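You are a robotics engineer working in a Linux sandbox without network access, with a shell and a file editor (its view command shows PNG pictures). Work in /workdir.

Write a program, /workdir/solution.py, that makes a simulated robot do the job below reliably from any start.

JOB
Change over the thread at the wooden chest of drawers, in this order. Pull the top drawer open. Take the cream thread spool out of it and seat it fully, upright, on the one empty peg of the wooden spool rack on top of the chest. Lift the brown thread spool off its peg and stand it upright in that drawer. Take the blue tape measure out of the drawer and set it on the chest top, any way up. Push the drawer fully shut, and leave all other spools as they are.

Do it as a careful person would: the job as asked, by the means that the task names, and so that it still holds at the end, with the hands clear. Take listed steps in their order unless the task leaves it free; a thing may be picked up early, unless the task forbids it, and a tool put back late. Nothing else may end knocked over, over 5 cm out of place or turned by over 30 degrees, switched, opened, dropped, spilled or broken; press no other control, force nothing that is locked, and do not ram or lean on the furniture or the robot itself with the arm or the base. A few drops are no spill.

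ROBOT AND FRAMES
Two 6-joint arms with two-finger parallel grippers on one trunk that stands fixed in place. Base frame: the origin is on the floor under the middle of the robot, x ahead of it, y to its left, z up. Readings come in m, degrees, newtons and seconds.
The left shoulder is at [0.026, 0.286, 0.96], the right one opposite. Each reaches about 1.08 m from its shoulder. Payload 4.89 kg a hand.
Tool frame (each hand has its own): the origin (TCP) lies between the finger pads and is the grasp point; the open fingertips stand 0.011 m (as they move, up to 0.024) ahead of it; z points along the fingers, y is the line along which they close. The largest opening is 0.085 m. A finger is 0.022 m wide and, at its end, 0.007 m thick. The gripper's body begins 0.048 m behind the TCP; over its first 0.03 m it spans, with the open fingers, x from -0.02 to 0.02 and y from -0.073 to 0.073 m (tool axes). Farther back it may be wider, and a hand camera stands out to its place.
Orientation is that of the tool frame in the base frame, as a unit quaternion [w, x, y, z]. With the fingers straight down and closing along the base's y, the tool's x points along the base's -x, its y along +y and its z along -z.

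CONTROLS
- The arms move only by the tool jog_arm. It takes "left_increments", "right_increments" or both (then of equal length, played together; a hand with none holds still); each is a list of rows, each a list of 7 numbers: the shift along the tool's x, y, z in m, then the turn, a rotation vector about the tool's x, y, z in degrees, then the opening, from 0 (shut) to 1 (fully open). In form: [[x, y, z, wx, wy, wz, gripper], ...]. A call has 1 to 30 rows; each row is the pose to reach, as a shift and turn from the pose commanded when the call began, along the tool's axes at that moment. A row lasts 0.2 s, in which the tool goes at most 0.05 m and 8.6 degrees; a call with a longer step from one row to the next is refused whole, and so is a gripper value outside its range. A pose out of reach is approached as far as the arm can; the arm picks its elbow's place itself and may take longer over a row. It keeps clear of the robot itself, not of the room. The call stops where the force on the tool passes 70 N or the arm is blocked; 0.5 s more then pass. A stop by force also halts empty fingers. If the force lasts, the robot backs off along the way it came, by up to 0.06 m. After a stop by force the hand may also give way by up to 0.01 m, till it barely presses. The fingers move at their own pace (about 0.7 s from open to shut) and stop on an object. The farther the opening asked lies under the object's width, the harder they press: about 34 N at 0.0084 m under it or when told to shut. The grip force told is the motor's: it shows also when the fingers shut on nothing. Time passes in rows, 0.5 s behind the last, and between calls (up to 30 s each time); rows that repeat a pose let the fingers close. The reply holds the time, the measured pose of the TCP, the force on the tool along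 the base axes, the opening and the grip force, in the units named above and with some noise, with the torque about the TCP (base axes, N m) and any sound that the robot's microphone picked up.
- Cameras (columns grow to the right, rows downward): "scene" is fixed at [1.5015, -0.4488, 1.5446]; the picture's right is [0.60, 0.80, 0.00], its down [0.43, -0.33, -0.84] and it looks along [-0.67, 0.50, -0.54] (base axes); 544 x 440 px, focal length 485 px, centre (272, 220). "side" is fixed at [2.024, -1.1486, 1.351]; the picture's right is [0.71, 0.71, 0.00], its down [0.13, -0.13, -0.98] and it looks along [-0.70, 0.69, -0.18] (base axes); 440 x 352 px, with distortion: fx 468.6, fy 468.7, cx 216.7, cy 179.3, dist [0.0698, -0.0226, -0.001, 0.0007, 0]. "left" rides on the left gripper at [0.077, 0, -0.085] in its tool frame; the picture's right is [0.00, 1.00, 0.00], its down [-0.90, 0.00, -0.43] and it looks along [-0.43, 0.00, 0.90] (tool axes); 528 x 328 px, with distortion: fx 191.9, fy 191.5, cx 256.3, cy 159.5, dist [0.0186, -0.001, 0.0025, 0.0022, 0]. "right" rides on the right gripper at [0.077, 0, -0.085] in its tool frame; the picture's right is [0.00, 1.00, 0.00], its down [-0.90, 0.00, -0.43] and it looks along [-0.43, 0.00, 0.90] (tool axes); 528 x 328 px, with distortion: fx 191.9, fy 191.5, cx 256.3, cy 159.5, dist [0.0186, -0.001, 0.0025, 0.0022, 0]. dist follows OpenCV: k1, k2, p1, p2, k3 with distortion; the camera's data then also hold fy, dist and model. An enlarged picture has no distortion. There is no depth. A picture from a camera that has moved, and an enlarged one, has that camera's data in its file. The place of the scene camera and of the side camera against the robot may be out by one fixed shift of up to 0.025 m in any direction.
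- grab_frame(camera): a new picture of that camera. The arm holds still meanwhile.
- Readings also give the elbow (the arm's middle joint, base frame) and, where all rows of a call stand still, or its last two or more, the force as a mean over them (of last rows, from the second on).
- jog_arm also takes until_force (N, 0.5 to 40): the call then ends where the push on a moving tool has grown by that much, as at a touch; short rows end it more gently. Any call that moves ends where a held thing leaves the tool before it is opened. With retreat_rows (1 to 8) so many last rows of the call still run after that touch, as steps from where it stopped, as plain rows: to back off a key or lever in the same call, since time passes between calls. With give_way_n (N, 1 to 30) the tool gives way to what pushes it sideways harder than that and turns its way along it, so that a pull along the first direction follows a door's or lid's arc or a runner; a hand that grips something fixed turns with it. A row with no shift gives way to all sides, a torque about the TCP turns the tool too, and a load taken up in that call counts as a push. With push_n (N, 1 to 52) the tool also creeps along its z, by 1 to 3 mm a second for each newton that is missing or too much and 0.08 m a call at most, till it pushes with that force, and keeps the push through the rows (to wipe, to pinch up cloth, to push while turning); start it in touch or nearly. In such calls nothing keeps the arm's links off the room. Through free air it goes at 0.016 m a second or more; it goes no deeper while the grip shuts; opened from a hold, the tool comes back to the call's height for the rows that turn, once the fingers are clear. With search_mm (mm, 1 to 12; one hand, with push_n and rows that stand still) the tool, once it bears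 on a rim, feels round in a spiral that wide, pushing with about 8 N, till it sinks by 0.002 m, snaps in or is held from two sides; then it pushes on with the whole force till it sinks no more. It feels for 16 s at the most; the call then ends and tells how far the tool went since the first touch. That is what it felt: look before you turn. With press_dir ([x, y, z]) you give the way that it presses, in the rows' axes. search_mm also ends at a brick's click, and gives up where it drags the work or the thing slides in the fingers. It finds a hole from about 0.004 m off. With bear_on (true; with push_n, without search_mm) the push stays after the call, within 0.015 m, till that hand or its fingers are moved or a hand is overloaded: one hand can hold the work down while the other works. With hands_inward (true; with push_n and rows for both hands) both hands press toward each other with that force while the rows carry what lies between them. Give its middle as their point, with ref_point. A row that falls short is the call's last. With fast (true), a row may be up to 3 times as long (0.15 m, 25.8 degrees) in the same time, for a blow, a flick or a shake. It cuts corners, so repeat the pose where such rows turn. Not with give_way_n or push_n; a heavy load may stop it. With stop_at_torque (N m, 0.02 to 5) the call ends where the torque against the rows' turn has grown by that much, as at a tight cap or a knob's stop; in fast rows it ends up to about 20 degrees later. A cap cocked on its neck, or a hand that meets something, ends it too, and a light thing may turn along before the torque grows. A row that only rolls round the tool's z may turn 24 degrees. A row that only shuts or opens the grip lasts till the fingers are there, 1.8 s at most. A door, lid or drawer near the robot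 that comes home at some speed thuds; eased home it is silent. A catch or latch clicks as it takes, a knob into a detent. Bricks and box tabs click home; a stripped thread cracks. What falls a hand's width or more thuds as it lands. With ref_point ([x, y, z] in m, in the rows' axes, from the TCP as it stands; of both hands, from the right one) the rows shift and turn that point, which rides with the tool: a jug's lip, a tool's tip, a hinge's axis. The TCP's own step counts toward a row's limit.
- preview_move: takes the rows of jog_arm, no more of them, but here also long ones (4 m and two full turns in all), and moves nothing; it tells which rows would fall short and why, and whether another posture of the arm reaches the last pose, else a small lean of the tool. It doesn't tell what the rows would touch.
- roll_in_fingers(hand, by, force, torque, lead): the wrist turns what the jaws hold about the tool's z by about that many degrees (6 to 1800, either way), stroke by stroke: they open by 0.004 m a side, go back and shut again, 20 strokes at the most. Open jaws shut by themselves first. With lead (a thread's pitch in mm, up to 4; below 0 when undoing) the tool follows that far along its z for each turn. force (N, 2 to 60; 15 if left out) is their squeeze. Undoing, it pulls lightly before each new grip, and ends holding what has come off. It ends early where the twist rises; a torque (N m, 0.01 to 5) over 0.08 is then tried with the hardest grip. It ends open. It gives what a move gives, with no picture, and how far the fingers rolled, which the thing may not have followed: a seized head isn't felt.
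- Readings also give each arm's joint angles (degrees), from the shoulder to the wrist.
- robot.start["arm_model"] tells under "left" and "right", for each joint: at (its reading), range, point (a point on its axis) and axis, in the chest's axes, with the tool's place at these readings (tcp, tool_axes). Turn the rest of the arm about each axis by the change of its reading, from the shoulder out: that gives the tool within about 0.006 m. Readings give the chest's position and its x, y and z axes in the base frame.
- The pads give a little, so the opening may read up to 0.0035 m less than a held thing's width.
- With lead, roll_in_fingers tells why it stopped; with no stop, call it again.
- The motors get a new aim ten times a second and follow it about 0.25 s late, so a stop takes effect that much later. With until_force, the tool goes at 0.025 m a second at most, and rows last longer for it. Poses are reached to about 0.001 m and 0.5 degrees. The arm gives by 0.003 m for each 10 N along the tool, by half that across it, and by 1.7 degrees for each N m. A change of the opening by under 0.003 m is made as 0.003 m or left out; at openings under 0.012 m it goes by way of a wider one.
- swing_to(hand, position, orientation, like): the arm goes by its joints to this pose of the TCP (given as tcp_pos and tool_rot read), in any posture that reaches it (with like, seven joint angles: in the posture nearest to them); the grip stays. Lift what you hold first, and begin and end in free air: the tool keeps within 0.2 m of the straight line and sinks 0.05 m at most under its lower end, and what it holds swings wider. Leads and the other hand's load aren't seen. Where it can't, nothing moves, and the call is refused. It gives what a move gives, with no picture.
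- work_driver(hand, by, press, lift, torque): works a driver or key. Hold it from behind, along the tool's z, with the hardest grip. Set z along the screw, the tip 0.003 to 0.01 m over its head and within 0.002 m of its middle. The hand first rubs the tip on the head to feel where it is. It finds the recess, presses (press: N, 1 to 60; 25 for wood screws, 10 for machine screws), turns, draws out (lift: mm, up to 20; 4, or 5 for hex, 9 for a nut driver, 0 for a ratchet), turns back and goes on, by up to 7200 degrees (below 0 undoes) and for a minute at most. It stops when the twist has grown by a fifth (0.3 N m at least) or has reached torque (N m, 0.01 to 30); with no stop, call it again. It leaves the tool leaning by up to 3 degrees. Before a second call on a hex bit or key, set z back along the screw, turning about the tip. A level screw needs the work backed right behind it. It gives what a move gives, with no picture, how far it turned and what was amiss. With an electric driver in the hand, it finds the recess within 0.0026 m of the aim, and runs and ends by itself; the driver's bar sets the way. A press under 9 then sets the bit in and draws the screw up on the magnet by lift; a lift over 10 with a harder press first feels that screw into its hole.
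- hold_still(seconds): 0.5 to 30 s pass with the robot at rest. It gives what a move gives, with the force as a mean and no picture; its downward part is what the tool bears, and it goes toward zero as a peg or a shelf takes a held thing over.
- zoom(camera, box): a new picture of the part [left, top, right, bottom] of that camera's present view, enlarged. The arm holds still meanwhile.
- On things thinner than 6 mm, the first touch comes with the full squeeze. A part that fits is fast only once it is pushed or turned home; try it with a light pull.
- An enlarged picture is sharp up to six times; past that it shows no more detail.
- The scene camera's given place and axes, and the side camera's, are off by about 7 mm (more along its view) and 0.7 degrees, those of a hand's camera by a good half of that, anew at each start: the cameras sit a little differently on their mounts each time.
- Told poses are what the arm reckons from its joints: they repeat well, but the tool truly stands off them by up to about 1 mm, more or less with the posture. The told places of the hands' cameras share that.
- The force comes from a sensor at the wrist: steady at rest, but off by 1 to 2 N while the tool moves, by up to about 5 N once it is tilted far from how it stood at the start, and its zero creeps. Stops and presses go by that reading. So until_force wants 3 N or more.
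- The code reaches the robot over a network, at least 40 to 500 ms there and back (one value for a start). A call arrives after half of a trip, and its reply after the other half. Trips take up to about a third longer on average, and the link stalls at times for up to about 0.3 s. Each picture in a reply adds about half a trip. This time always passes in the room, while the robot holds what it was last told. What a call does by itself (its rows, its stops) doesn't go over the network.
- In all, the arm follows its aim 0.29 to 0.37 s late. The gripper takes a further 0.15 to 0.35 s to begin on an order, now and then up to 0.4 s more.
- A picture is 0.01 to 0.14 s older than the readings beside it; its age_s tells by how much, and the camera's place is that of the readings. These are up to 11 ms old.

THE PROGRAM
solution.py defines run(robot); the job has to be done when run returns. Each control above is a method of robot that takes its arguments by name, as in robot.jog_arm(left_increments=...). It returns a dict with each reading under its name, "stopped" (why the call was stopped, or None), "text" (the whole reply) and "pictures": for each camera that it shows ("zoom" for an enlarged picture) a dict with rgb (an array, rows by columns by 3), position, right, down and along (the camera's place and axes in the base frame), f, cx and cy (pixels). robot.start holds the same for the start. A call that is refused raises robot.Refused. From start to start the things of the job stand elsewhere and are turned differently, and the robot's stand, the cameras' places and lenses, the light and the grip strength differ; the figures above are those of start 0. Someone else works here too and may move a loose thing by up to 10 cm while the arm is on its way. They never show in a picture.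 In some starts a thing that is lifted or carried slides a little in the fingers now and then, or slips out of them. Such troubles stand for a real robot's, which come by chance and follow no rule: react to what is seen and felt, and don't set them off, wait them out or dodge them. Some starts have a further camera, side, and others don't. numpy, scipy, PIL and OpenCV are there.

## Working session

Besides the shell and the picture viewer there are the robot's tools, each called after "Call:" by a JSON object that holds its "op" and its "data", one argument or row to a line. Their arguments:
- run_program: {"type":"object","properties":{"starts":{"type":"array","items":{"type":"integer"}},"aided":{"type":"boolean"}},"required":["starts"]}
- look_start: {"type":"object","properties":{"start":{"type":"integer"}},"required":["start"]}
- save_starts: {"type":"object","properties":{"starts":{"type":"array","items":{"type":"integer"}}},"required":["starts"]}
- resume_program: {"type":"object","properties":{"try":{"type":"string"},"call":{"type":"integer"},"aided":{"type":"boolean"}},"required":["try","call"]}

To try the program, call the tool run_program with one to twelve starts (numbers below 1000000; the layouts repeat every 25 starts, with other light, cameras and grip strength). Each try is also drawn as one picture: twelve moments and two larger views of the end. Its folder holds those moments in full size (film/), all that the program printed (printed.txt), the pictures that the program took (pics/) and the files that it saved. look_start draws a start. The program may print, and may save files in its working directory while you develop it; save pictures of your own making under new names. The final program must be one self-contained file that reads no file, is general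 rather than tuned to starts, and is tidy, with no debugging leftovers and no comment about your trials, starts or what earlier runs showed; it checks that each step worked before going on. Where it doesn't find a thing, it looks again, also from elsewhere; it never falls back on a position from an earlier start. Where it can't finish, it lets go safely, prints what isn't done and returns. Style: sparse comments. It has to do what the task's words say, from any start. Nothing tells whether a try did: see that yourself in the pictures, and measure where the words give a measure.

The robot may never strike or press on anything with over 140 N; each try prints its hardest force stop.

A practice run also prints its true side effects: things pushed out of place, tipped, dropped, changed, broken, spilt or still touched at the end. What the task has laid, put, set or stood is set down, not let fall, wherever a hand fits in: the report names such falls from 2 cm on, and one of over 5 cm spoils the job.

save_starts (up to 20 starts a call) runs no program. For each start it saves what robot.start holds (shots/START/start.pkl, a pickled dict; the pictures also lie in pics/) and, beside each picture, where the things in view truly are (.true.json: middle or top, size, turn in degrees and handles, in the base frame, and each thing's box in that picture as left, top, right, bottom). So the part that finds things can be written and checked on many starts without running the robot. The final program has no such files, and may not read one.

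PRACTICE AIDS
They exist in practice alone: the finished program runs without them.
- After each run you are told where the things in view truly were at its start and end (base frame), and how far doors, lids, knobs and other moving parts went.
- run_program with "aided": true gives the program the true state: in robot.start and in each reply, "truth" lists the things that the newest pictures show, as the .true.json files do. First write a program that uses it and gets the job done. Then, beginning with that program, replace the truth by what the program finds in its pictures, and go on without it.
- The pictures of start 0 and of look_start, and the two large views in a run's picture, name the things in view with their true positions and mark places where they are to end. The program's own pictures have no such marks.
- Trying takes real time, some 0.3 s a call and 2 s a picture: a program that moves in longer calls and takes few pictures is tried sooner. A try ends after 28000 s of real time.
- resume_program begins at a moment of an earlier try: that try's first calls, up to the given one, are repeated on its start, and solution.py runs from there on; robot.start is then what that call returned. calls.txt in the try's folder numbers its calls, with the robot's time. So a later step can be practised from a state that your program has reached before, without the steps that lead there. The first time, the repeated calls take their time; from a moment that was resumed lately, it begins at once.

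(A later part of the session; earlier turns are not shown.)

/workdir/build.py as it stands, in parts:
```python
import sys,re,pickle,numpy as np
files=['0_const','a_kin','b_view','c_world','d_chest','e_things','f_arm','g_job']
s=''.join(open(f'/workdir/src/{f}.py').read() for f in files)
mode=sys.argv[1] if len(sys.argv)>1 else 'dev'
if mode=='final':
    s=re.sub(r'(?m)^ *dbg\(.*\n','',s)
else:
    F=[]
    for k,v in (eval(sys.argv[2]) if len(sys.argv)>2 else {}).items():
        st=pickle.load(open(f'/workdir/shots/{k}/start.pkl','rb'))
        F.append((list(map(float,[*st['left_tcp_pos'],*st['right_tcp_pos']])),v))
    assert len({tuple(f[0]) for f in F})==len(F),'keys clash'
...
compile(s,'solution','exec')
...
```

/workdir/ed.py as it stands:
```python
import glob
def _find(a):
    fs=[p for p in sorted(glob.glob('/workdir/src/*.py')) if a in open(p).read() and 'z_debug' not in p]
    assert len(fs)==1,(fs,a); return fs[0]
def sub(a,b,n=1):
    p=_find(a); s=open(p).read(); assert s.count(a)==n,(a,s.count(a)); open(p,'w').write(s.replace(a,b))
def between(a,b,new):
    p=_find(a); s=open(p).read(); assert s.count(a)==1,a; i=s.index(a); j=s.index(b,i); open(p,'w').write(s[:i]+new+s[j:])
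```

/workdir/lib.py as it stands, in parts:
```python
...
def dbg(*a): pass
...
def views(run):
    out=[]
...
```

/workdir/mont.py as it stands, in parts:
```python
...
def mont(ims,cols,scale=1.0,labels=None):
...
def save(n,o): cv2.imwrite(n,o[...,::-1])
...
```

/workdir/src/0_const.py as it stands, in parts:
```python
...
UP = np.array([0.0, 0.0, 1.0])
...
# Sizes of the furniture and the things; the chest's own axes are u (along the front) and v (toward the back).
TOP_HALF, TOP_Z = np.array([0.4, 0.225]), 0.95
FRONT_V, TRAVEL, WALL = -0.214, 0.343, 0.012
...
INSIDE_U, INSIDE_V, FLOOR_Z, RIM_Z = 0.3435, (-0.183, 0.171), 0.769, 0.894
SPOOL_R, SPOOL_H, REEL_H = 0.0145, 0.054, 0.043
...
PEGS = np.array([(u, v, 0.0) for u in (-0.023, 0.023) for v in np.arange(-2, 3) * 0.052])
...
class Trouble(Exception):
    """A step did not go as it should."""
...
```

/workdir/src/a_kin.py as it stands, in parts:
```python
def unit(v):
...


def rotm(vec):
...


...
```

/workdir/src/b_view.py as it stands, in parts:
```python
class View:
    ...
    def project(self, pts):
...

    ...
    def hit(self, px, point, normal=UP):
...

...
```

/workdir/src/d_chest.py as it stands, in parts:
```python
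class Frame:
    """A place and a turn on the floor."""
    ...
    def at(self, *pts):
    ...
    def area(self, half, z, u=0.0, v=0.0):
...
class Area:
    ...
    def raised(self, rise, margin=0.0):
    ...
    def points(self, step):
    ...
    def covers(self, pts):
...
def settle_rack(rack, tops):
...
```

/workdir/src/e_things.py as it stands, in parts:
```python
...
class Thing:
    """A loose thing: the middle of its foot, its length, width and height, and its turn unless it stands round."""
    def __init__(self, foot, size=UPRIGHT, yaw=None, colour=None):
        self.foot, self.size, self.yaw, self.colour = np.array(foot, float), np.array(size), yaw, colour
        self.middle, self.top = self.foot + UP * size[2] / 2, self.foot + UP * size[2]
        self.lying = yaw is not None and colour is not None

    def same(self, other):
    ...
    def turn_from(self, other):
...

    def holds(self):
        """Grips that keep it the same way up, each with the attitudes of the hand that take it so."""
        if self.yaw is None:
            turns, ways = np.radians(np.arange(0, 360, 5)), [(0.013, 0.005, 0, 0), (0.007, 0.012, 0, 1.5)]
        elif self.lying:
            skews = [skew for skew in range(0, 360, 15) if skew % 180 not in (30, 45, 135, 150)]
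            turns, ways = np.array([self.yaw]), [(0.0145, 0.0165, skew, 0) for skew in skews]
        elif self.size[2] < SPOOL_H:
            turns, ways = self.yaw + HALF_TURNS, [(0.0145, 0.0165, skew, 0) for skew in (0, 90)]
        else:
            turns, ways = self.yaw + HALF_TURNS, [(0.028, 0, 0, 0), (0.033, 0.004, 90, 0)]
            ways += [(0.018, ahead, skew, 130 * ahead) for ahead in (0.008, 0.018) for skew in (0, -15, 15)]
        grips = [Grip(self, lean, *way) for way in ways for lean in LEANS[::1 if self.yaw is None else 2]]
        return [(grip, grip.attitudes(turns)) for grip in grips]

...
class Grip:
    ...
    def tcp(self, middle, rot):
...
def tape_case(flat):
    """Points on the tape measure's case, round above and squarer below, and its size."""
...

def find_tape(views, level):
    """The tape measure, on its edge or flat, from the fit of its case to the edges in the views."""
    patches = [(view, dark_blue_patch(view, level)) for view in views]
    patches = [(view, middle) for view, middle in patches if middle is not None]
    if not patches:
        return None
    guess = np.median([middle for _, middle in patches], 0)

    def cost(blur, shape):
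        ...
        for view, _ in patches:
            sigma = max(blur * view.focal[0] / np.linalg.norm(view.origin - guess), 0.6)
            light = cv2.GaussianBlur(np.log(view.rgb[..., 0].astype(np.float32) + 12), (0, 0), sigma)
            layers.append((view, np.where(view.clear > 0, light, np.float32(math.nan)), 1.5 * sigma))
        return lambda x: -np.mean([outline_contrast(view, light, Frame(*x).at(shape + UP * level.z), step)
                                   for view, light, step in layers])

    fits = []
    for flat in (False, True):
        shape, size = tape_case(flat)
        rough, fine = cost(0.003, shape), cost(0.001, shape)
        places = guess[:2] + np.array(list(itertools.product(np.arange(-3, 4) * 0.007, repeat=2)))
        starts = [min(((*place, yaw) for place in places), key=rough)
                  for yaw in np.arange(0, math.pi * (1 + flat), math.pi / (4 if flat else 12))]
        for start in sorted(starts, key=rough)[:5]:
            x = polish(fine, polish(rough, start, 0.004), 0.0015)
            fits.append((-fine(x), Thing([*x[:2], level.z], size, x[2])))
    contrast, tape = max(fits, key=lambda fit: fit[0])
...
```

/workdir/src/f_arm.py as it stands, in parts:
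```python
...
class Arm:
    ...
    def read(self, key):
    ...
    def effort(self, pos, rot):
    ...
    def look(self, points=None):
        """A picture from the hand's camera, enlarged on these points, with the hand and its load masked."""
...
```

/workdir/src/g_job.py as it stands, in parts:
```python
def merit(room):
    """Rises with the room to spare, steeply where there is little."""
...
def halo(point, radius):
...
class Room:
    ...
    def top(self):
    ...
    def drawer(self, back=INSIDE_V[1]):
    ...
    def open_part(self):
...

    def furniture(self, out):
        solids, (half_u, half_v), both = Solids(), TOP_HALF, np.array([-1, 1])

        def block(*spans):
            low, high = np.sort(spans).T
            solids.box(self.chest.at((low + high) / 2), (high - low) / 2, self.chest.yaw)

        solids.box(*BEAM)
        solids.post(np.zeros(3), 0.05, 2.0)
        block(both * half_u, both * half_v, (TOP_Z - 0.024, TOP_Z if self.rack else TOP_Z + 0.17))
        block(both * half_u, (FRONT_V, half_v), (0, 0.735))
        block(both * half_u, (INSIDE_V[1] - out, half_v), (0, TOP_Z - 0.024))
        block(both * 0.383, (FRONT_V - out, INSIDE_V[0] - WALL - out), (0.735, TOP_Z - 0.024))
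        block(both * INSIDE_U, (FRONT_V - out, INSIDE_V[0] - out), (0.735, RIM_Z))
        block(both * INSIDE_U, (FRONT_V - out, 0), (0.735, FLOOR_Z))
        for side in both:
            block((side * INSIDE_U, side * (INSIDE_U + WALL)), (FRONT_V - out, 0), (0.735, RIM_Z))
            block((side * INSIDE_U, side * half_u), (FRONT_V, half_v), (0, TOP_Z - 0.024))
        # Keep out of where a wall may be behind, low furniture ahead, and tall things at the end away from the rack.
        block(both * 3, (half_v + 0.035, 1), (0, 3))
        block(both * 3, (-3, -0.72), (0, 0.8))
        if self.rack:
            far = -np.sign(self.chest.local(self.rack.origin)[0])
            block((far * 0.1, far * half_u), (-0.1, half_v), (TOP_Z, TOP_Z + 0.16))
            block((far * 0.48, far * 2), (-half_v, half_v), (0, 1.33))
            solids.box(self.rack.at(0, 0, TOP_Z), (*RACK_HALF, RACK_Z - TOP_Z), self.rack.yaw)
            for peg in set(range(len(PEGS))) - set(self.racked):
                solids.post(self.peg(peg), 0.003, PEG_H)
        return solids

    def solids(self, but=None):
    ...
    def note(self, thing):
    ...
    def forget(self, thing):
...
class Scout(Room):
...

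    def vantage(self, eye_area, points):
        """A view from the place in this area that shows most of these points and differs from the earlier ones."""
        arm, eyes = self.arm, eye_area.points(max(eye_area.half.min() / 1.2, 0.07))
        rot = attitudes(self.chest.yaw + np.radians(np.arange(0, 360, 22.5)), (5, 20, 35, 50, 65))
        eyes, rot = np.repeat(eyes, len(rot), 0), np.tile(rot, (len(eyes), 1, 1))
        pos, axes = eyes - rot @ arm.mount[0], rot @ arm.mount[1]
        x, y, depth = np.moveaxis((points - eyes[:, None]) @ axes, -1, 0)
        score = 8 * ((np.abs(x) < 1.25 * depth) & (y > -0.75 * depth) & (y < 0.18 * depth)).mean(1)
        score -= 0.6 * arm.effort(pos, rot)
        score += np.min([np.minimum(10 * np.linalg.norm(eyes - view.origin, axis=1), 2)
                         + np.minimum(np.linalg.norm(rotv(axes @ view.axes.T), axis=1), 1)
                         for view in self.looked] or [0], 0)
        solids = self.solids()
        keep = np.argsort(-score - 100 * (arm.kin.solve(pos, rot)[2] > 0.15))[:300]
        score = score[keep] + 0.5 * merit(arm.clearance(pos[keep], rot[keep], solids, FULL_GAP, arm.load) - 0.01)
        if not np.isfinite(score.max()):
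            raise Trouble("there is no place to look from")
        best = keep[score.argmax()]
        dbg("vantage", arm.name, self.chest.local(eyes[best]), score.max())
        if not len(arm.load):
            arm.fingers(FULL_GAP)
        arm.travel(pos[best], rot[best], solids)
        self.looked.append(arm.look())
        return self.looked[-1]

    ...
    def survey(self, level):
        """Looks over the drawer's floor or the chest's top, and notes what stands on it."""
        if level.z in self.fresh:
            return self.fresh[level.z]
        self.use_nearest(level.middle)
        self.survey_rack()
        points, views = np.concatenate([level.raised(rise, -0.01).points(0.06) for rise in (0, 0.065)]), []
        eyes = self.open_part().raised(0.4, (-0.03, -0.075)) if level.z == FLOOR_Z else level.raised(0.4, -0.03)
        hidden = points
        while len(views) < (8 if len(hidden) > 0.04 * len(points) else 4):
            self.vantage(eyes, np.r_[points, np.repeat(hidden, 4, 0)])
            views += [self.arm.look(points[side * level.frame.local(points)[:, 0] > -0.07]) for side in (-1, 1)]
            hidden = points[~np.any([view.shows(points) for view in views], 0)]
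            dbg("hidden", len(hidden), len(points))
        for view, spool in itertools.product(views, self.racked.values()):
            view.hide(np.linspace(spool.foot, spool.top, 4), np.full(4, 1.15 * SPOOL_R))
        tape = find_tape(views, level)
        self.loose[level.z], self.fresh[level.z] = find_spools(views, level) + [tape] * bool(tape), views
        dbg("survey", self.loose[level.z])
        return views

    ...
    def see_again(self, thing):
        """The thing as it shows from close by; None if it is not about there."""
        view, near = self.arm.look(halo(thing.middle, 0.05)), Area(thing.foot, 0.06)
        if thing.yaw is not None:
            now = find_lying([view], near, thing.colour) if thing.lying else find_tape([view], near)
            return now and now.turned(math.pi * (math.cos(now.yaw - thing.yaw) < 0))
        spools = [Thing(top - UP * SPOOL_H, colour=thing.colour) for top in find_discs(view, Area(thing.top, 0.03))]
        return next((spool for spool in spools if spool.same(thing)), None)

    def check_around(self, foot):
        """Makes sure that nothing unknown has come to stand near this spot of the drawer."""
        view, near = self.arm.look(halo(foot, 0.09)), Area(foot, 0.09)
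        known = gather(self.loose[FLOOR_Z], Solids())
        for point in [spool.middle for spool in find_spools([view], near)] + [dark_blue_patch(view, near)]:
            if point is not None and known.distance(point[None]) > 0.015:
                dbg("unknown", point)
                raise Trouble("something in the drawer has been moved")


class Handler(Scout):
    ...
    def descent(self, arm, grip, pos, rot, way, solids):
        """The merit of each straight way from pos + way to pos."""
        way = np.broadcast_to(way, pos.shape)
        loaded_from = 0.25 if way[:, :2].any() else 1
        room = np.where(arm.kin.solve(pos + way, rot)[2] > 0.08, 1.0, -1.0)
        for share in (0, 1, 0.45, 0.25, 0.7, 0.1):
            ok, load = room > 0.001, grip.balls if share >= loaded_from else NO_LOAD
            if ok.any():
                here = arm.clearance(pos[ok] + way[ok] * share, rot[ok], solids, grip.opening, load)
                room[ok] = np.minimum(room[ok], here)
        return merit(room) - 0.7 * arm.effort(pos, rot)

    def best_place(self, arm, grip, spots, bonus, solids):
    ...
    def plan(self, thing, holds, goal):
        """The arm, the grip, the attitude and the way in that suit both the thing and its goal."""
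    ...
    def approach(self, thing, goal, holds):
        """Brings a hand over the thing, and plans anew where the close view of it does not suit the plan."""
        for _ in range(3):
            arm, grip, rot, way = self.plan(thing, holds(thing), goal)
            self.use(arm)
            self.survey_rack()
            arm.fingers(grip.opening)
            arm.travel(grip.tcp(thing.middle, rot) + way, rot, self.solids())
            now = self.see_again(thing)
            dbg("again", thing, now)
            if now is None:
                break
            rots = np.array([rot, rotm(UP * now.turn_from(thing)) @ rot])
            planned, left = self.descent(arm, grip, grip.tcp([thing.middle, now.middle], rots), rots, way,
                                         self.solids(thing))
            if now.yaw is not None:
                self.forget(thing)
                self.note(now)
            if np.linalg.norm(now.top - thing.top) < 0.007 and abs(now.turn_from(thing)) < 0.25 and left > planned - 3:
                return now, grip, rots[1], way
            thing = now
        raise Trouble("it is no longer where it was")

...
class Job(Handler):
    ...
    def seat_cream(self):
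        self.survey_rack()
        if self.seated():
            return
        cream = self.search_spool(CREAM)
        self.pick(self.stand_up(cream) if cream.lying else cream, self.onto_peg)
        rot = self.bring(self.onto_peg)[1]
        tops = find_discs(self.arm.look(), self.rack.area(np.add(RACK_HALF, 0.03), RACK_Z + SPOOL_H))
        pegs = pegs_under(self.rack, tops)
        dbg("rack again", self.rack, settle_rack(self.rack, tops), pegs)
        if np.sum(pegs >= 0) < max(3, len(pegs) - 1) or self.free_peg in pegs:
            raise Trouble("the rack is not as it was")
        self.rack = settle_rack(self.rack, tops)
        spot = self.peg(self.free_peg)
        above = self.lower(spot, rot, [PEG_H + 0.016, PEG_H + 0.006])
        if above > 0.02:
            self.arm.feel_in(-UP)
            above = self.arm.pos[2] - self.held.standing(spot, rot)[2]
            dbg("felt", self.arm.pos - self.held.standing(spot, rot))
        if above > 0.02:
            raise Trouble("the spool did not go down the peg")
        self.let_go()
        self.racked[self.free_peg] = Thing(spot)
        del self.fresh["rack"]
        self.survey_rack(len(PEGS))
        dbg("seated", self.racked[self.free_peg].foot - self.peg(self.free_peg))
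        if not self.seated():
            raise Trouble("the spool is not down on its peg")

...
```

```bash
cd /workdir && cat t18.py; cat mont.py; grep -nE "view|again|tapefit" runs/014_start13/log.txt | sed -n '/placed/,$p' | head -5; grep -nE " view|again|tapefit" runs/014_start13/log.txt | grep -B2 again | cut -c1-230 | head -40
```

```text
from lib import *
import sys
def crop(v,p,r=0.04,n=330):
    px=v.project(p); d=np.linalg.norm(v.origin-p); h=v.focal[0]*r/d
    M=np.array([[2*h/n,0,px[0]-h],[0,2*h/n,px[1]-h]])
    return cv2.warpAffine(v.rgb,M,(n,n),flags=cv2.INTER_CUBIC|cv2.WARP_INVERSE_MAP)
if __name__=='__main__':
    ims=[]
    for run in ('012_start19','012_start7'):
        V=views(run); L=open(f'runs/{run}/log.txt').read().splitlines(); last=None
        for l in L:
            if ' view ' in l: last=int(l.split(' view ')[1].split()[0])
            if (' again ' in l or ' placed ' in l) and 'c[0.' in l and 'rack' not in l:
                s=l.split('T([')[-1]; p=np.array([float(x) for x in s.split(']')[0].split()]); h=float(s.split(',h')[1][:6])
                print(run,last,l[:150]); ims.append(crop(V[last],p+UP*h/2,0.05))
                for t in V[last].info['truth'] or []:
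                    if 'spool' in t['name'] and t.get('tilt'): print('   ',t)
    save('v/a.png',mont(ims,4))
import pickle,numpy as np,cv2,sys
def mont(ims,cols,scale=1.0,labels=None):
    ims=[cv2.resize(i,None,fx=scale,fy=scale,interpolation=cv2.INTER_AREA if scale<1 else cv2.INTER_CUBIC) for i in ims]
    h=max(i.shape[0] for i in ims);w=max(i.shape[1] for i in ims)
    rows=(len(ims)+cols-1)//cols
    o=np.zeros((rows*h,cols*w,3),np.uint8)
    for k,i in enumerate(ims):
        r,c=divmod(k,cols)
        o[r*h:r*h+i.shape[0],c*w:c*w+i.shape[1]]=i
        if labels: cv2.putText(o,str(labels[k]),(c*w+4,r*h+18),0,0.6,(255,255,0),2)
    return o
def save(n,o): cv2.imwrite(n,o[...,::-1])
if __name__=='__main__':
    S=[pickle.load(open(f'shots/{s}/start.pkl','rb')) for s in range(25)]
    for c in ['scene','left','right']:
        save(f'v/m_{c}.png',mont([s['pictures'][c]['rgb'] for s in S],5,0.72,list(range(25))))
91:[39 107 177] tapefit [np.float64(0.41), np.float64(0.41), np.float64(0.41), np.float64(0.22), np.float64(0.41), np.float64(0.3), np.float64(0.23), np.float64(0.25), np.float64(0.23), np.float64(0.26)] T([ 0.6813 -0.0132  0.769 
104:[42 124 200]  view 14 519
105:[42 124 200] again T([ 0.8351 -0.1804  0.769 ],h0.0540,c[0.75 0.69 0.55]) T([ 0.8354 -0.1804  0.769 ],h0.0540,c[0.75 0.69 0.55])
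106:[43 124 202]  view 15 316
115:[49 141 220]  view 16 192
116:[49 141 220] rack again F(0.7496,0.2084,0.01) F(0.7521,0.2102,0.02) [1 2 3 4]
--
129:[58 161 245]  view 18 192
148:[62 178 269]  view 19 392
149:[62 178 269] again T([0.7726 0.3128 0.962 ],h0.0540,c[0.25 0.17 0.11]) T([0.7741 0.314  0.962 ],h0.0540,c[0.25 0.17 0.11])
--
171:[76 216 313]  view 22 594
172:[76 216 315] tapefit [np.float64(0.23), np.float64(0.16), np.float64(0.16), np.float64(0.13), np.float64(0.14), np.float64(0.21), np.float64(0.19), np.float64(0.1), np.float64(0.18), np.float64(0.19)] T([ 0.7075 -0.0134  0.769
173:[76 216 315] again T([ 0.6813 -0.0132  0.769 ],h0.0670,yaw92.6) T([ 0.7075 -0.0134  0.769 ],h0.0670,yaw88.7)
177:[78 224 329]  view 23 612
178:[78 224 330] tapefit [np.float64(0.43), np.float64(0.43), np.float64(0.27), np.float64(0.43), np.float64(0.27), np.float64(0.47), np.float64(0.4), np.float64(0.28), np.float64(0.37), np.float64(0.39)] T([ 0.6725 -0.0137  0.769
179:[78 224 330] again T([ 0.7075 -0.0134  0.769 ],h0.0670,yaw88.7) T([ 0.6725 -0.0137  0.769 ],h0.0320,yaw92.3)
--
225:[92 254 374]  view 32 588
226:[92 254 376] tapefit [np.float64(0.23), np.float64(0.24), np.float64(0.17), np.float64(0.24), np.float64(0.16), np.float64(0.21), np.float64(0.19), np.float64(0.1), np.float64(0.14), np.float64(0.19)] T([ 0.7065 -0.0132  0.769
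227:[92 254 376] again T([ 0.681 -0.013  0.769],h0.0670,yaw92.9) T([ 0.7065 -0.0132  0.769 ],h0.0670,yaw88.1)
231:[94 260 384]  view 33 605
232:[94 260 386] tapefit [np.float64(0.43), np.float64(0.43), np.float64(0.25), np.float64(0.43), np.float64(0.25), np.float64(0.46), np.float64(0.4), np.float64(0.27), np.float64(0.4), np.float64(0.37)] T([ 0.6725 -0.0135  0.769 
233:[94 260 386] again T([ 0.7065 -0.0132  0.769 ],h0.0670,yaw88.1) T([ 0.6725 -0.0135  0.769 ],h0.0320,yaw91.3)
--
280:[109 293 434]  view 42 583
281:[109 293 436] tapefit [np.float64(0.23), np.float64(0.23), np.float64(0.17), np.float64(0.23), np.float64(0.15), np.float64(0.21), np.float64(0.11), np.float64(0.19), np.float64(0.18), np.float64(0.19)] T([ 0.7065 -0.0125  0.7
282:[109 293 436] again T([ 0.682  -0.0131  0.769 ],h0.0670,yaw93.7) T([ 0.7065 -0.0125  0.769 ],h0.0670,yaw92.0)
287:[112 305 453]  view 43 508
288:[112 305 454] tapefit [np.float64(0.48), np.float64(0.48), np.float64(0.48), np.float64(0.48), np.float64(0.48), np.float64(0.37), np.float64(0.27), np.float64(0.28), np.float64(0.28), np.float64(0.22)] T([ 0.6821 -0.0118  0.7
289:[112 305 454] again T([ 0.7065 -0.0125  0.769 ],h0.0670,yaw92.0) T([ 0.6821 -0.0118  0.769 ],h0.0670,yaw92.0)
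294:[115 317 468]  view 44 594
295:[115 317 469] tapefit [np.float64(0.23), np.float64(0.23), np.float64(0.17), np.float64(0.16), np.float64(0.24), np.float64(0.22), np.float64(0.11), np.float64(0.18), np.float64(0.18), np.float64(0.19)] T([ 0.707  -0.0133  0.7
296:[115 317 469] again T([ 0.6821 -0.0118  0.769 ],h0.0670,yaw92.0) T([ 0.707  -0.0133  0.769 ],h0.0670,yaw87.9)
--
340:[128 342 505]  view 53 594
341:[128 342 506] tapefit [np.float64(0.24), np.float64(0.16), np.float64(0.16), np.float64(0.16), np.float64(0.16), np.float64(0.21), np.float64(0.19), np.float64(0.11), np.float64(0.19), np.float64(0.19)] T([ 0.7075 -0.0133  0.7
342:[128 342 506] again T([ 0.6806 -0.0126  0.769 ],h0.0670,yaw92.8) T([ 0.7075 -0.0133  0.769 ],h0.0670,yaw88.4)
346:[130 348 516]  view 54 597
347:[130 348 517] tapefit [np.float64(0.44), np.float64(0.44), np.float64(0.44), np.float64(0.25), np.float64(0.44), np.float64(0.42), np.float64(0.23), np.float64(0.28), np.float64(0.35), np.float64(0.33)] T([ 0.6832 -0.0138  0.7
```

```bash
cd /workdir && cat > t28.py <<'E'
from lib import *
V=views('014_start13'); ims=[]
T=[t for t in V[22].info['truth'] if 'tape' in t['name']]; print(T)
for k in (22,23,43,54):
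    v=V[k]; im=v.rgb.copy(); im[v.clear==0]//=2
    print(k, v.origin, v.rgb.shape)
    for (x,y,yaw,col) in ((.6813,-.0132,92.6,(0,255,0)),(.7075,-.0134,88.7,(255,0,0))):
        sh,_=tape_case(False); hull=cv2.convexHull(v.project(Frame(x,y,math.radians(yaw)).at(sh+UP*FLOOR_Z)).astype(np.int32))
        cv2.polylines(im,[hull],True,col,1)
    ims.append(im)
save('v/a.png',mont(ims,2))
E
python3 t28.py
```

```text
[{'name': 'tape measure', 'centre': [0.682, -0.012, 0.803], 'size': [0.072, 0.032, 0.067], 'yaw': -87.0, 'tilt': 1, 'foot_top_z': [0.769, 0.836]}]
22 [ 0.6194 -0.0159  1.0263] (328, 528, 3)
23 [ 0.6632 -0.013   1.0357] (328, 528, 3)
43 [ 0.7988 -0.0102  0.9991] (328, 528, 3)
54 [ 0.6825 -0.0127  1.0421] (328, 528, 3)
```

View /workdir/v/a.png

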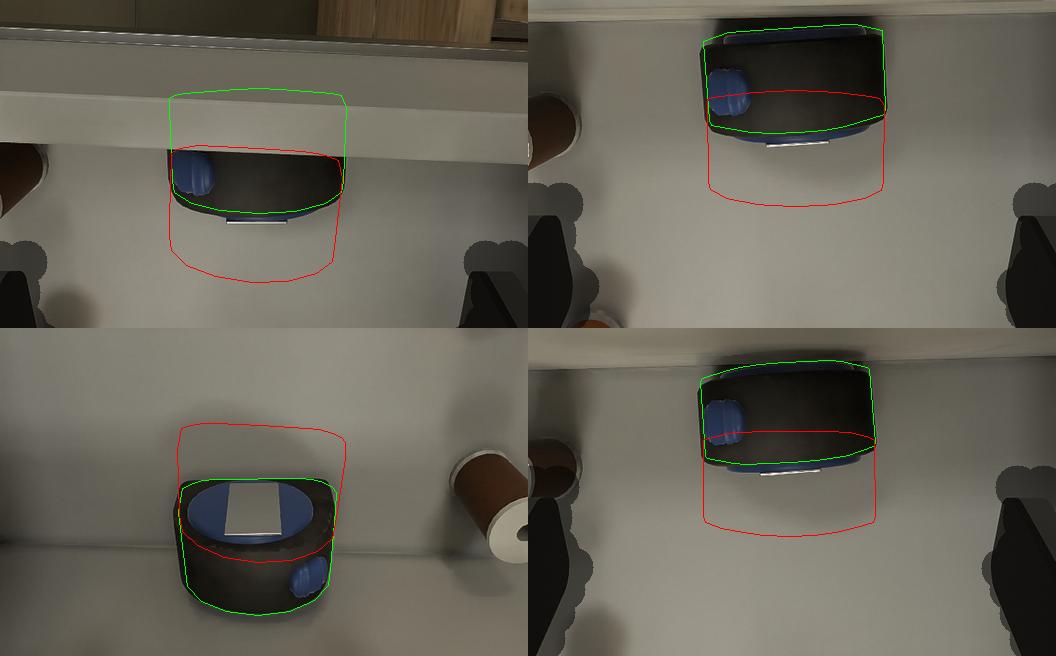

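```bash
cd /workdir && cat > t29.py <<'E'
from lib import *
import re,os
def F(s): 
    x,y,a=map(float,s.split(',')); return Frame(x,y,math.radians(a))
for run in sorted(glob.glob('runs/01[2-9]_*')):
    run=os.path.basename(run)
    try: V=views(run)
    except Exception as e: continue
    L=open(f'runs/{run}/log.txt').read().splitlines(); last=None; plan=None
    for l in L:
        if ' view ' in l: last=int(l.split(' view ')[1].split()[0])
        if ' plan ' in l:
            m=re.search(r'(left|right) (-?\d+) \[([^\]]*)\]',l); plan=(m[1],int(m[2]),np.array(m[3].split(),float))
        if 'rack again' in l:
            a,b=[F(s) for s in re.findall(r'F\(([^)]*)\)',l)]
            v=V[last]; T=v.info['truth']; 
            peg=[t for t in T if t['name']=='free peg']
            sp=[t for t in T if t['name']=='thread spool' and t['centre'][2]>1.02]
            if not peg or not sp: print(run,'no truth'); continue
            peg=np.array(peg[0]['top']); sp=np.array(sp[0]['centre'])
            bel=v.info['pos']+v.info['rot']@plan[2]
            k=np.linalg.norm(a.at(PEGS)[:,:2]-peg[:2],axis=1).argmin()
            e_hand=(sp-bel)[:2]; ea=(a.at(PEGS[k])-peg)[:2]; eb=(b.at(PEGS[k])-peg)[:2]
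            ray=unit(peg+UP*.054-v.origin)
            print(run[4:].ljust(8),plan[:2],'elev %.0f'%math.degrees(math.asin(-ray[2])),'hand',(e_hand*1e3).round(1),'survey',(ea*1e3).round(1),'close',(eb*1e3).round(1),'net %.1f %.1f %.1f'%tuple(1e3*np.linalg.norm(e+e_hand) for e in (ea,eb,(ea+eb)/2)), l.split(')')[-1])
E
python3 t29.py
```

```text
start11  ('right', -20) elev 50 hand [ 0.5 -0.6] survey [-0.7  0.3] close [ 0.1 -0.8] net 0.4 1.5 0.9  [5 1 2 3 4]
start11  ('left', 5) elev 64 hand [ 0.8 -0.1] survey [-0.2  0.2] close [-0.2  0.4] net 0.6 0.7 0.7  [-1  1  6  2  7  3  8]
start11  ('left', 0) elev 62 hand [1.7 0.5] survey [-0.7 -1.3] close [-0.5 -1. ] net 1.3 1.3 1.3  [-1  5  1  6  2]
start11  ('left', 0) elev 61 hand [ 0.8 -0.2] survey [-1.2 -1.2] close [-1.4 -0.9] net 1.4 1.2 1.3  [5 6 7 8 9]
start19  ('right', -25) elev 44 hand [0.2 0.6] survey [ 0.8 -2.9] close [-1.4 -1.3] net 2.6 1.4 1.6  [1 2 3 8 4 9]
start6   ('left', -5) elev 60 hand [-0.8  0.6] survey [-0.4  1. ] close [0.6 0.4] net 2.0 1.0 1.4  [5 6 7 8 9]
start7   ('left', -25) elev 47 hand [-0.6 -0.3] survey [ 0.4 -0.4] close [ 2.2 -0. ] net 0.6 1.6 0.9  [5 1 6 2 7 3 8 4 9]
start10  ('left', -5) elev 58 hand [-0.3  0.1] survey [-0.1  0.3] close [ 0.5 -0.6] net 0.6 0.5 0.1  [5 6 2 7 8 4 9]
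start12  ('left', -5) elev 60 hand [0.9 0.9] survey [ 2.7 -0.1] close [ 0.5 -2.7] net 3.7 2.3 2.6  [5 6 2 7 8 4 9]
start14  ('left', -10) elev 55 hand [0.5 1.2] survey [ 1.  -3.3] close [-0.7  2.8] net 2.6 4.0 1.1  [5 6 2 7 3 8 4 9]
start21  ('right', -20) elev 46 hand [2.7 2. ] survey [-1.   2.2] close [-2.8 -4.1] net 4.5 2.2 1.3  [1 2 3 4]
start6   ('left', -5) elev 60 hand [0.4 0.5] survey [ 0.2 -0.3] close [-0.4  1.5] net 0.6 2.0 1.1  [5 6 7 8 4 9]
start9   ('left', -5) elev 58 hand [-1.1  0.6] survey [0.1 0.4] close [ 1.5 -1.7] net 1.4 1.2 0.2  [5 6 7 8 9]
start0   ('right', -15) elev 52 hand [-0.7 -0.2] survey [-0.4  0.2] close [-0.   0.3] net 1.1 0.8 0.9  [1 2 3 4]
start1   ('left', -5) elev 59 hand [ 1.9 -1.1] survey [ 1.2 -0.5] close [-2.5  3.2] net 3.6 2.2 1.3  [5 6 2 7 8 4 9]
start13  ('right', -15) elev 50 hand [-0.7 -0.9] survey [-0.4 -1.6] close [2.1 0.2] net 2.7 1.6 1.6  [1 2 3 4]
start2   ('left', -5) elev 60 hand [-1.1 -0.6] survey [2.3 1.5] close [ 2.5 -0.8] net 1.5 2.0 1.3  [5 6 7 8 9]
start3   ('left', -5) elev 57 hand [-1.6  0.1] survey [-1.6 -0.8] close [ 3.7 -0.8] net 3.3 2.2 0.9  [5 6 2 7 3 8 4 9]
start4   ('left', -15) elev 50 hand [-1.2 -1. ] survey [0.5 0.2] close [3.6 0.9] net 1.0 2.4 1.0  [5 1 6 2 7 3 8 4 9]
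start5   ('right', -10) elev 53 hand [-0.   0.5] survey [ 2.2 -1.6] close [1.7 2.5] net 2.4 3.5 2.1  [2 3 4]
start7   ('left', -25) elev 47 hand [-3.3 -0.9] survey [-1.3 -1.4] close [3.2 1.2] net 5.2 0.4 2.6  [5 1 6 2 7 3 8 4 9]
```

```bash
cd /workdir && cat > t30.py <<'E'
from lib import *
import re,os
R={}
for run in sorted(glob.glob('runs/01[2-9]_*')):
    run=os.path.basename(run)
    try: V=views(run)
    except Exception as e: continue
    L=open(f'runs/{run}/log.txt').read().splitlines(); last=None; plan=None; seen=set()
    for l in L:
        if ' view ' in l: last=int(l.split(' view ')[1].split()[0])
        if ' again ' in l and 'rack' not in l and l.count('T([')==2:
            a,b=[np.array(s.split(),float) for s in re.findall(r'T\(\[([^\]]*)\]',l)]
            h=float(l.split(',h')[1][:6]); kind='tape' if 'c[' not in l else 'lying' if 'yaw' in l else 'rack' if a[2]>.96 else 'drawer'
            if (kind) in seen: continue
            seen.add(kind)
            v=V[last]; T=[np.array(t['centre']) for t in v.info['truth'] if 'centre' in t and ('spool' in t['name'] or 'tape' in t['name'])]
            if not T: continue
            t=min(T,key=lambda t:np.linalg.norm(t-a-UP*h/2))
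            if np.linalg.norm((t-a)[:2])>.03: continue
            ray=unit(a+UP*h-v.origin)
            e=[1e3*np.linalg.norm((p-t)[:2]) for p in (a,b,(a+b)/2)]
            R.setdefault(kind,[]).append(e+[math.degrees(math.asin(-ray[2]))])
for k,e in R.items(): e=np.array(e); print(k,len(e)); print(e.T.round(1)); print(e.mean(0))
E
python3 t30.py
```

```text
drawer 20
[[ 0.4  1.2  0.9  0.5  1.2  2.1  0.9  3.5  3.1  4.2  2.7  0.1  0.9  2.7  1.7  1.8  1.6  0.5  2.2  2. ]
 [ 0.4  1.   1.1  1.2  0.1  2.6  1.5  2.7  3.8  1.2  4.3  1.1  0.2  3.2  1.5  2.6  1.   1.1  0.2  2.5]
 [ 0.2  1.1  1.   0.6  0.6  2.3  1.2  3.1  3.4  2.3  0.8  0.6  0.6  2.6  1.6  2.1  0.8  0.7  1.1  0.3]
 [59.8 56.5 68.1 58.9 66.6 67.4 60.9 64.4 58.5 68.2 59.4 66.6 62.4 66.8 60.8 67.3 66.2 60.6 63.6 59.1]]
[ 1.7095  1.6662  1.344  63.1091]
rack 18
[[ 0.5  1.5  1.1  0.9  0.8  2.3  3.6  3.   0.1  0.7  0.6  1.4  1.3  1.7  1.7  0.3  3.6  2.3]
 [ 0.6  2.7  0.5  1.9  1.1  3.   1.7  0.7  0.1  1.1  0.7  2.6  1.1  4.2  1.8  4.   1.8  2.9]
 [ 0.6  1.3  0.8  1.2  0.8  2.2  0.9  1.7  0.   0.9  0.6  1.6  0.7  2.8  1.6  2.1  2.4  2.5]
 [64.3 65.4 88.4 39.7 88.2 39.6 38.9 71.4 88.8 87.2 70.2 87.4 67.4 39.3 86.5 37.6 54.6 87.7]]
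[ 1.5217  1.8213  1.3759 66.7994]
tape 18
[[ 1.7  1.2  4.7  3.7  1.1  2.   4.2  3.7  0.8  1.2  1.   2.2  1.4  2.   1.6  1.7  1.6  3.3]
 [ 1.1  1.3  2.2  1.1  0.6  2.8  4.2  4.1  0.5  1.6  1.7  2.7 25.5  0.7  2.   1.4  2.1  2.9]
 [ 1.4  1.1  1.4  1.9  0.8  1.   2.5  3.9  0.2  0.9  1.3  2.4 12.5  0.7  1.6  0.7  1.9  0.5]
 [86.7 57.6 81.5 87.5 63.5 85.3 74.7 61.  57.4 74.  80.2 61.3 72.  80.2 83.7 73.4 79.3 88.2]]
[ 2.1801  3.2509  2.0414 74.8683]
lying 3
[[ 5.8  0.3  1.6]
 [ 2.5  1.5  3.1]
 [ 1.6  0.8  2. ]
 [61.3 50.7 84.4]]
[ 2.5511  2.3672  1.4777 65.4716]
```

```bash
cd /workdir && cp -r src old/src_v3 && cat > e1.py <<'E'
from ed import *
sub('''    def furniture(self, out):
''','''    def in_sight(self, eyes, points, margin=0.012):
        """Whether the drawer's walls and the chest's top leave these points in sight."""
        def crosses(area):
            return area.covers(points + (eyes - points) * ((area.z - points[..., 2]) / (eyes - points)[..., 2])[..., None])

        rim = self.drawer().raised(RIM_Z - FLOOR_Z, -margin)
        slot = self.open_part().raised(TOP_Z - BOARD - FLOOR_Z, (1, -margin))
        return (points[..., 2] > RIM_Z) | crosses(rim) & crosses(slot) & ~crosses(self.top().raised(0, margin))

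    def furniture(self, out):
''')
sub("TOP_HALF, TOP_Z = np.array([0.4, 0.225]), 0.95","TOP_HALF, TOP_Z, BOARD = np.array([0.4, 0.225]), 0.95, 0.024")
sub("TOP_Z - 0.024","TOP_Z - BOARD",4)
sub('''    def vantage(self, eye_area, points):''','''    def look_at(self, points):
        """An enlarged view; of the drawer, only what shows through its opening counts."""
        view = self.arm.look(points)
        if points[:, 2].mean() < RIM_Z:
            px = np.mgrid[:view.size[0]:4, :view.size[1]:4].T + 1.5
            inside = self.in_sight(view.origin, view.hit(px, UP * FLOOR_Z), 0.003)
            view.clear &= cv2.resize(inside.astype(np.uint8), view.size.tolist())
        return view

    def vantage(self, eye_area, points):''')
sub('''        eyes, rot = np.repeat(eyes, len(rot), 0), np.tile(rot, (len(eyes), 1, 1))
''','''        in_sight = np.repeat(self.in_sight(eyes[:, None], points, 0.003), len(rot), 0)
        eyes, rot = np.repeat(eyes, len(rot), 0), np.tile(rot, (len(eyes), 1, 1))
''')
sub("score = 8 * ((np.abs(x) < 1.25 * depth)","score = 8 * (in_sight & (np.abs(x) < 1.25 * depth)")
sub("views += [self.arm.look(points[side","views += [self.look_at(points[side")
sub("view, near = self.arm.look(halo(thing.middle, 0.05))","view, near = self.look_at(halo(thing.middle, 0.05))")
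sub("view, near = self.arm.look(halo(foot, 0.09))","view, near = self.look_at(halo(foot, 0.09))")
sub("else find_tape([view], near)","else find_tape([view], near, [thing.flat])")
sub("def find_tape(views, level):","def find_tape(views, level, postures=(False, True)):")
sub("    for flat in (False, True):\n","    for flat in postures:\n")
sub("        self.lying = yaw is not None and colour is not None\n","        self.lying, self.flat = yaw is not None and colour is not None, size[2] < size[1]\n")
sub("        elif self.size[2] < SPOOL_H:\n","        elif self.flat:\n")
sub('''    def holds(self):''','''    def halfway_to(self, other):
        yaw = self.yaw and self.yaw + other.turn_from(self) / 2
        return Thing((self.foot + other.foot) / 2, self.size, yaw, self.colour)

    def holds(self):''')
sub('''        return merit(room) - 0.7 * arm.effort(pos, rot)
''','''        seen = self.in_sight(pos + way + rot @ arm.mount[0], pos + rot @ grip.middle + UP * grip.thing.size[2] / 2)
        return merit(room) - 0.7 * arm.effort(pos, rot) - 4 * ~seen
''')
between("            now = self.see_again(thing)\n",'        raise Trouble("it is no longer where it was")','''            now = self.see_again(thing) if self.in_sight(arm.pos + rot @ arm.mount[0], thing.top) else thing
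            dbg("again", thing, now)
            if now is None:
                break
            agreed = np.linalg.norm(now.foot - thing.foot) < 0.007 and abs(now.turn_from(thing)) < 0.25
            now = thing.halfway_to(now) if agreed else now
            rots = np.array([rot, rotm(UP * now.turn_from(thing)) @ rot])
            planned, left = self.descent(arm, grip, grip.tcp([thing.middle, now.middle], rots), rots, way,
                                         self.solids(thing))
            if now.yaw is not None:
                self.forget(thing)
                self.note(now)
            if agreed and left > 2 * planned - 3:
                return now, grip, rots[1], way
            thing = now
''')
sub('''        self.rack = settle_rack(self.rack, tops)
        spot = self.peg(self.free_peg)
''','''        surveyed = self.peg(self.free_peg)
        self.rack = settle_rack(self.rack, tops)
        spot = self.peg(self.free_peg)
        if np.linalg.norm(spot - surveyed) < 0.008:
            spot = (spot + surveyed) / 2
''')
E
python3 e1.py && python3 build.py dev && ls runs | grep start24 && cat t27.py
```

```text
1676 lines
003_start24
004_start24
006_start24
from lib import *
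import lib,sys
s=int(sys.argv[1])
j=fake_job(s,TRAVEL)
j.racked[0]=Thing(j.peg(0))
base=[Thing(j.chest.at(u,-.399,FLOOR_Z),(.029,.029,.043)) for u in np.arange(-2,3)*.1]
def why(arm,pos,rot,solids,gap,load):
    q,chain,margin=arm.kin.solve(pos,rot); b=np.r_[hand_balls(gap),load]; H=pos+b[:,:3]@rot.T
    L,R=arm_balls(chain,rot[None]); d=solids.distance(H)-b[:,3]-np.clip(-b[:,2]*.05,0,.008); k=d.argmin()
    dl=solids.distance(L[0,2:])-R[2:]-.015
    self_=2*(ball_gap(H[None,FINGER_BALLS:],b[FINGER_BALLS:,3],L[:,:17],R[:17])-.028)
    return f"lim{(margin[0]-.08)*.3:.3f} hand{d[k]:.3f}@{b[k,:3].round(3)}->{j.chest.local(H[k]).round(3)} link{dl.min():.3f}#{dl.argmin()+2} self{self_[0]:.3f}"
for u,v,yaw in ((-.15,-.1865,90),(-.15,-.2,0),(-.15,-.2,45)):
    sp=Thing(j.chest.at(u,v,FLOOR_Z),LYING,math.radians(yaw)+j.chest.yaw,BROWN); j.loose[FLOOR_Z]=base+[sp]; solids=j.solids(sp)
    res=[]
    for arm in j.arms:
      for grip,rot in sp.holds():
        rot=rot[0]; pos=grip.tcp(sp.middle,rot)
        for sl in (0,1):
            way=rot[:,2]/rot[2,2]*.125 if sl else UP*.125
            sh=(0,.1,.25,.45,.7,1)
            r=[arm.clearance(pos+way*k,rot,solids,grip.opening,grip.balls if k>=(.25 if sl else 1) else NO_LOAD)[0] for k in sh]
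            res.append((min(r),arm.name,grip.lean,round(math.degrees(grip.skew)),sl,sh[np.argmin(r)],why(arm,pos+way*sh[np.argmin(r)],rot,solids,grip.opening,NO_LOAD)))
    print(u,v,yaw)
    for r in sorted(res,key=lambda r:-r[0])[:4]: print('  ',f"{r[0]:.4f}",*r[1:])
```

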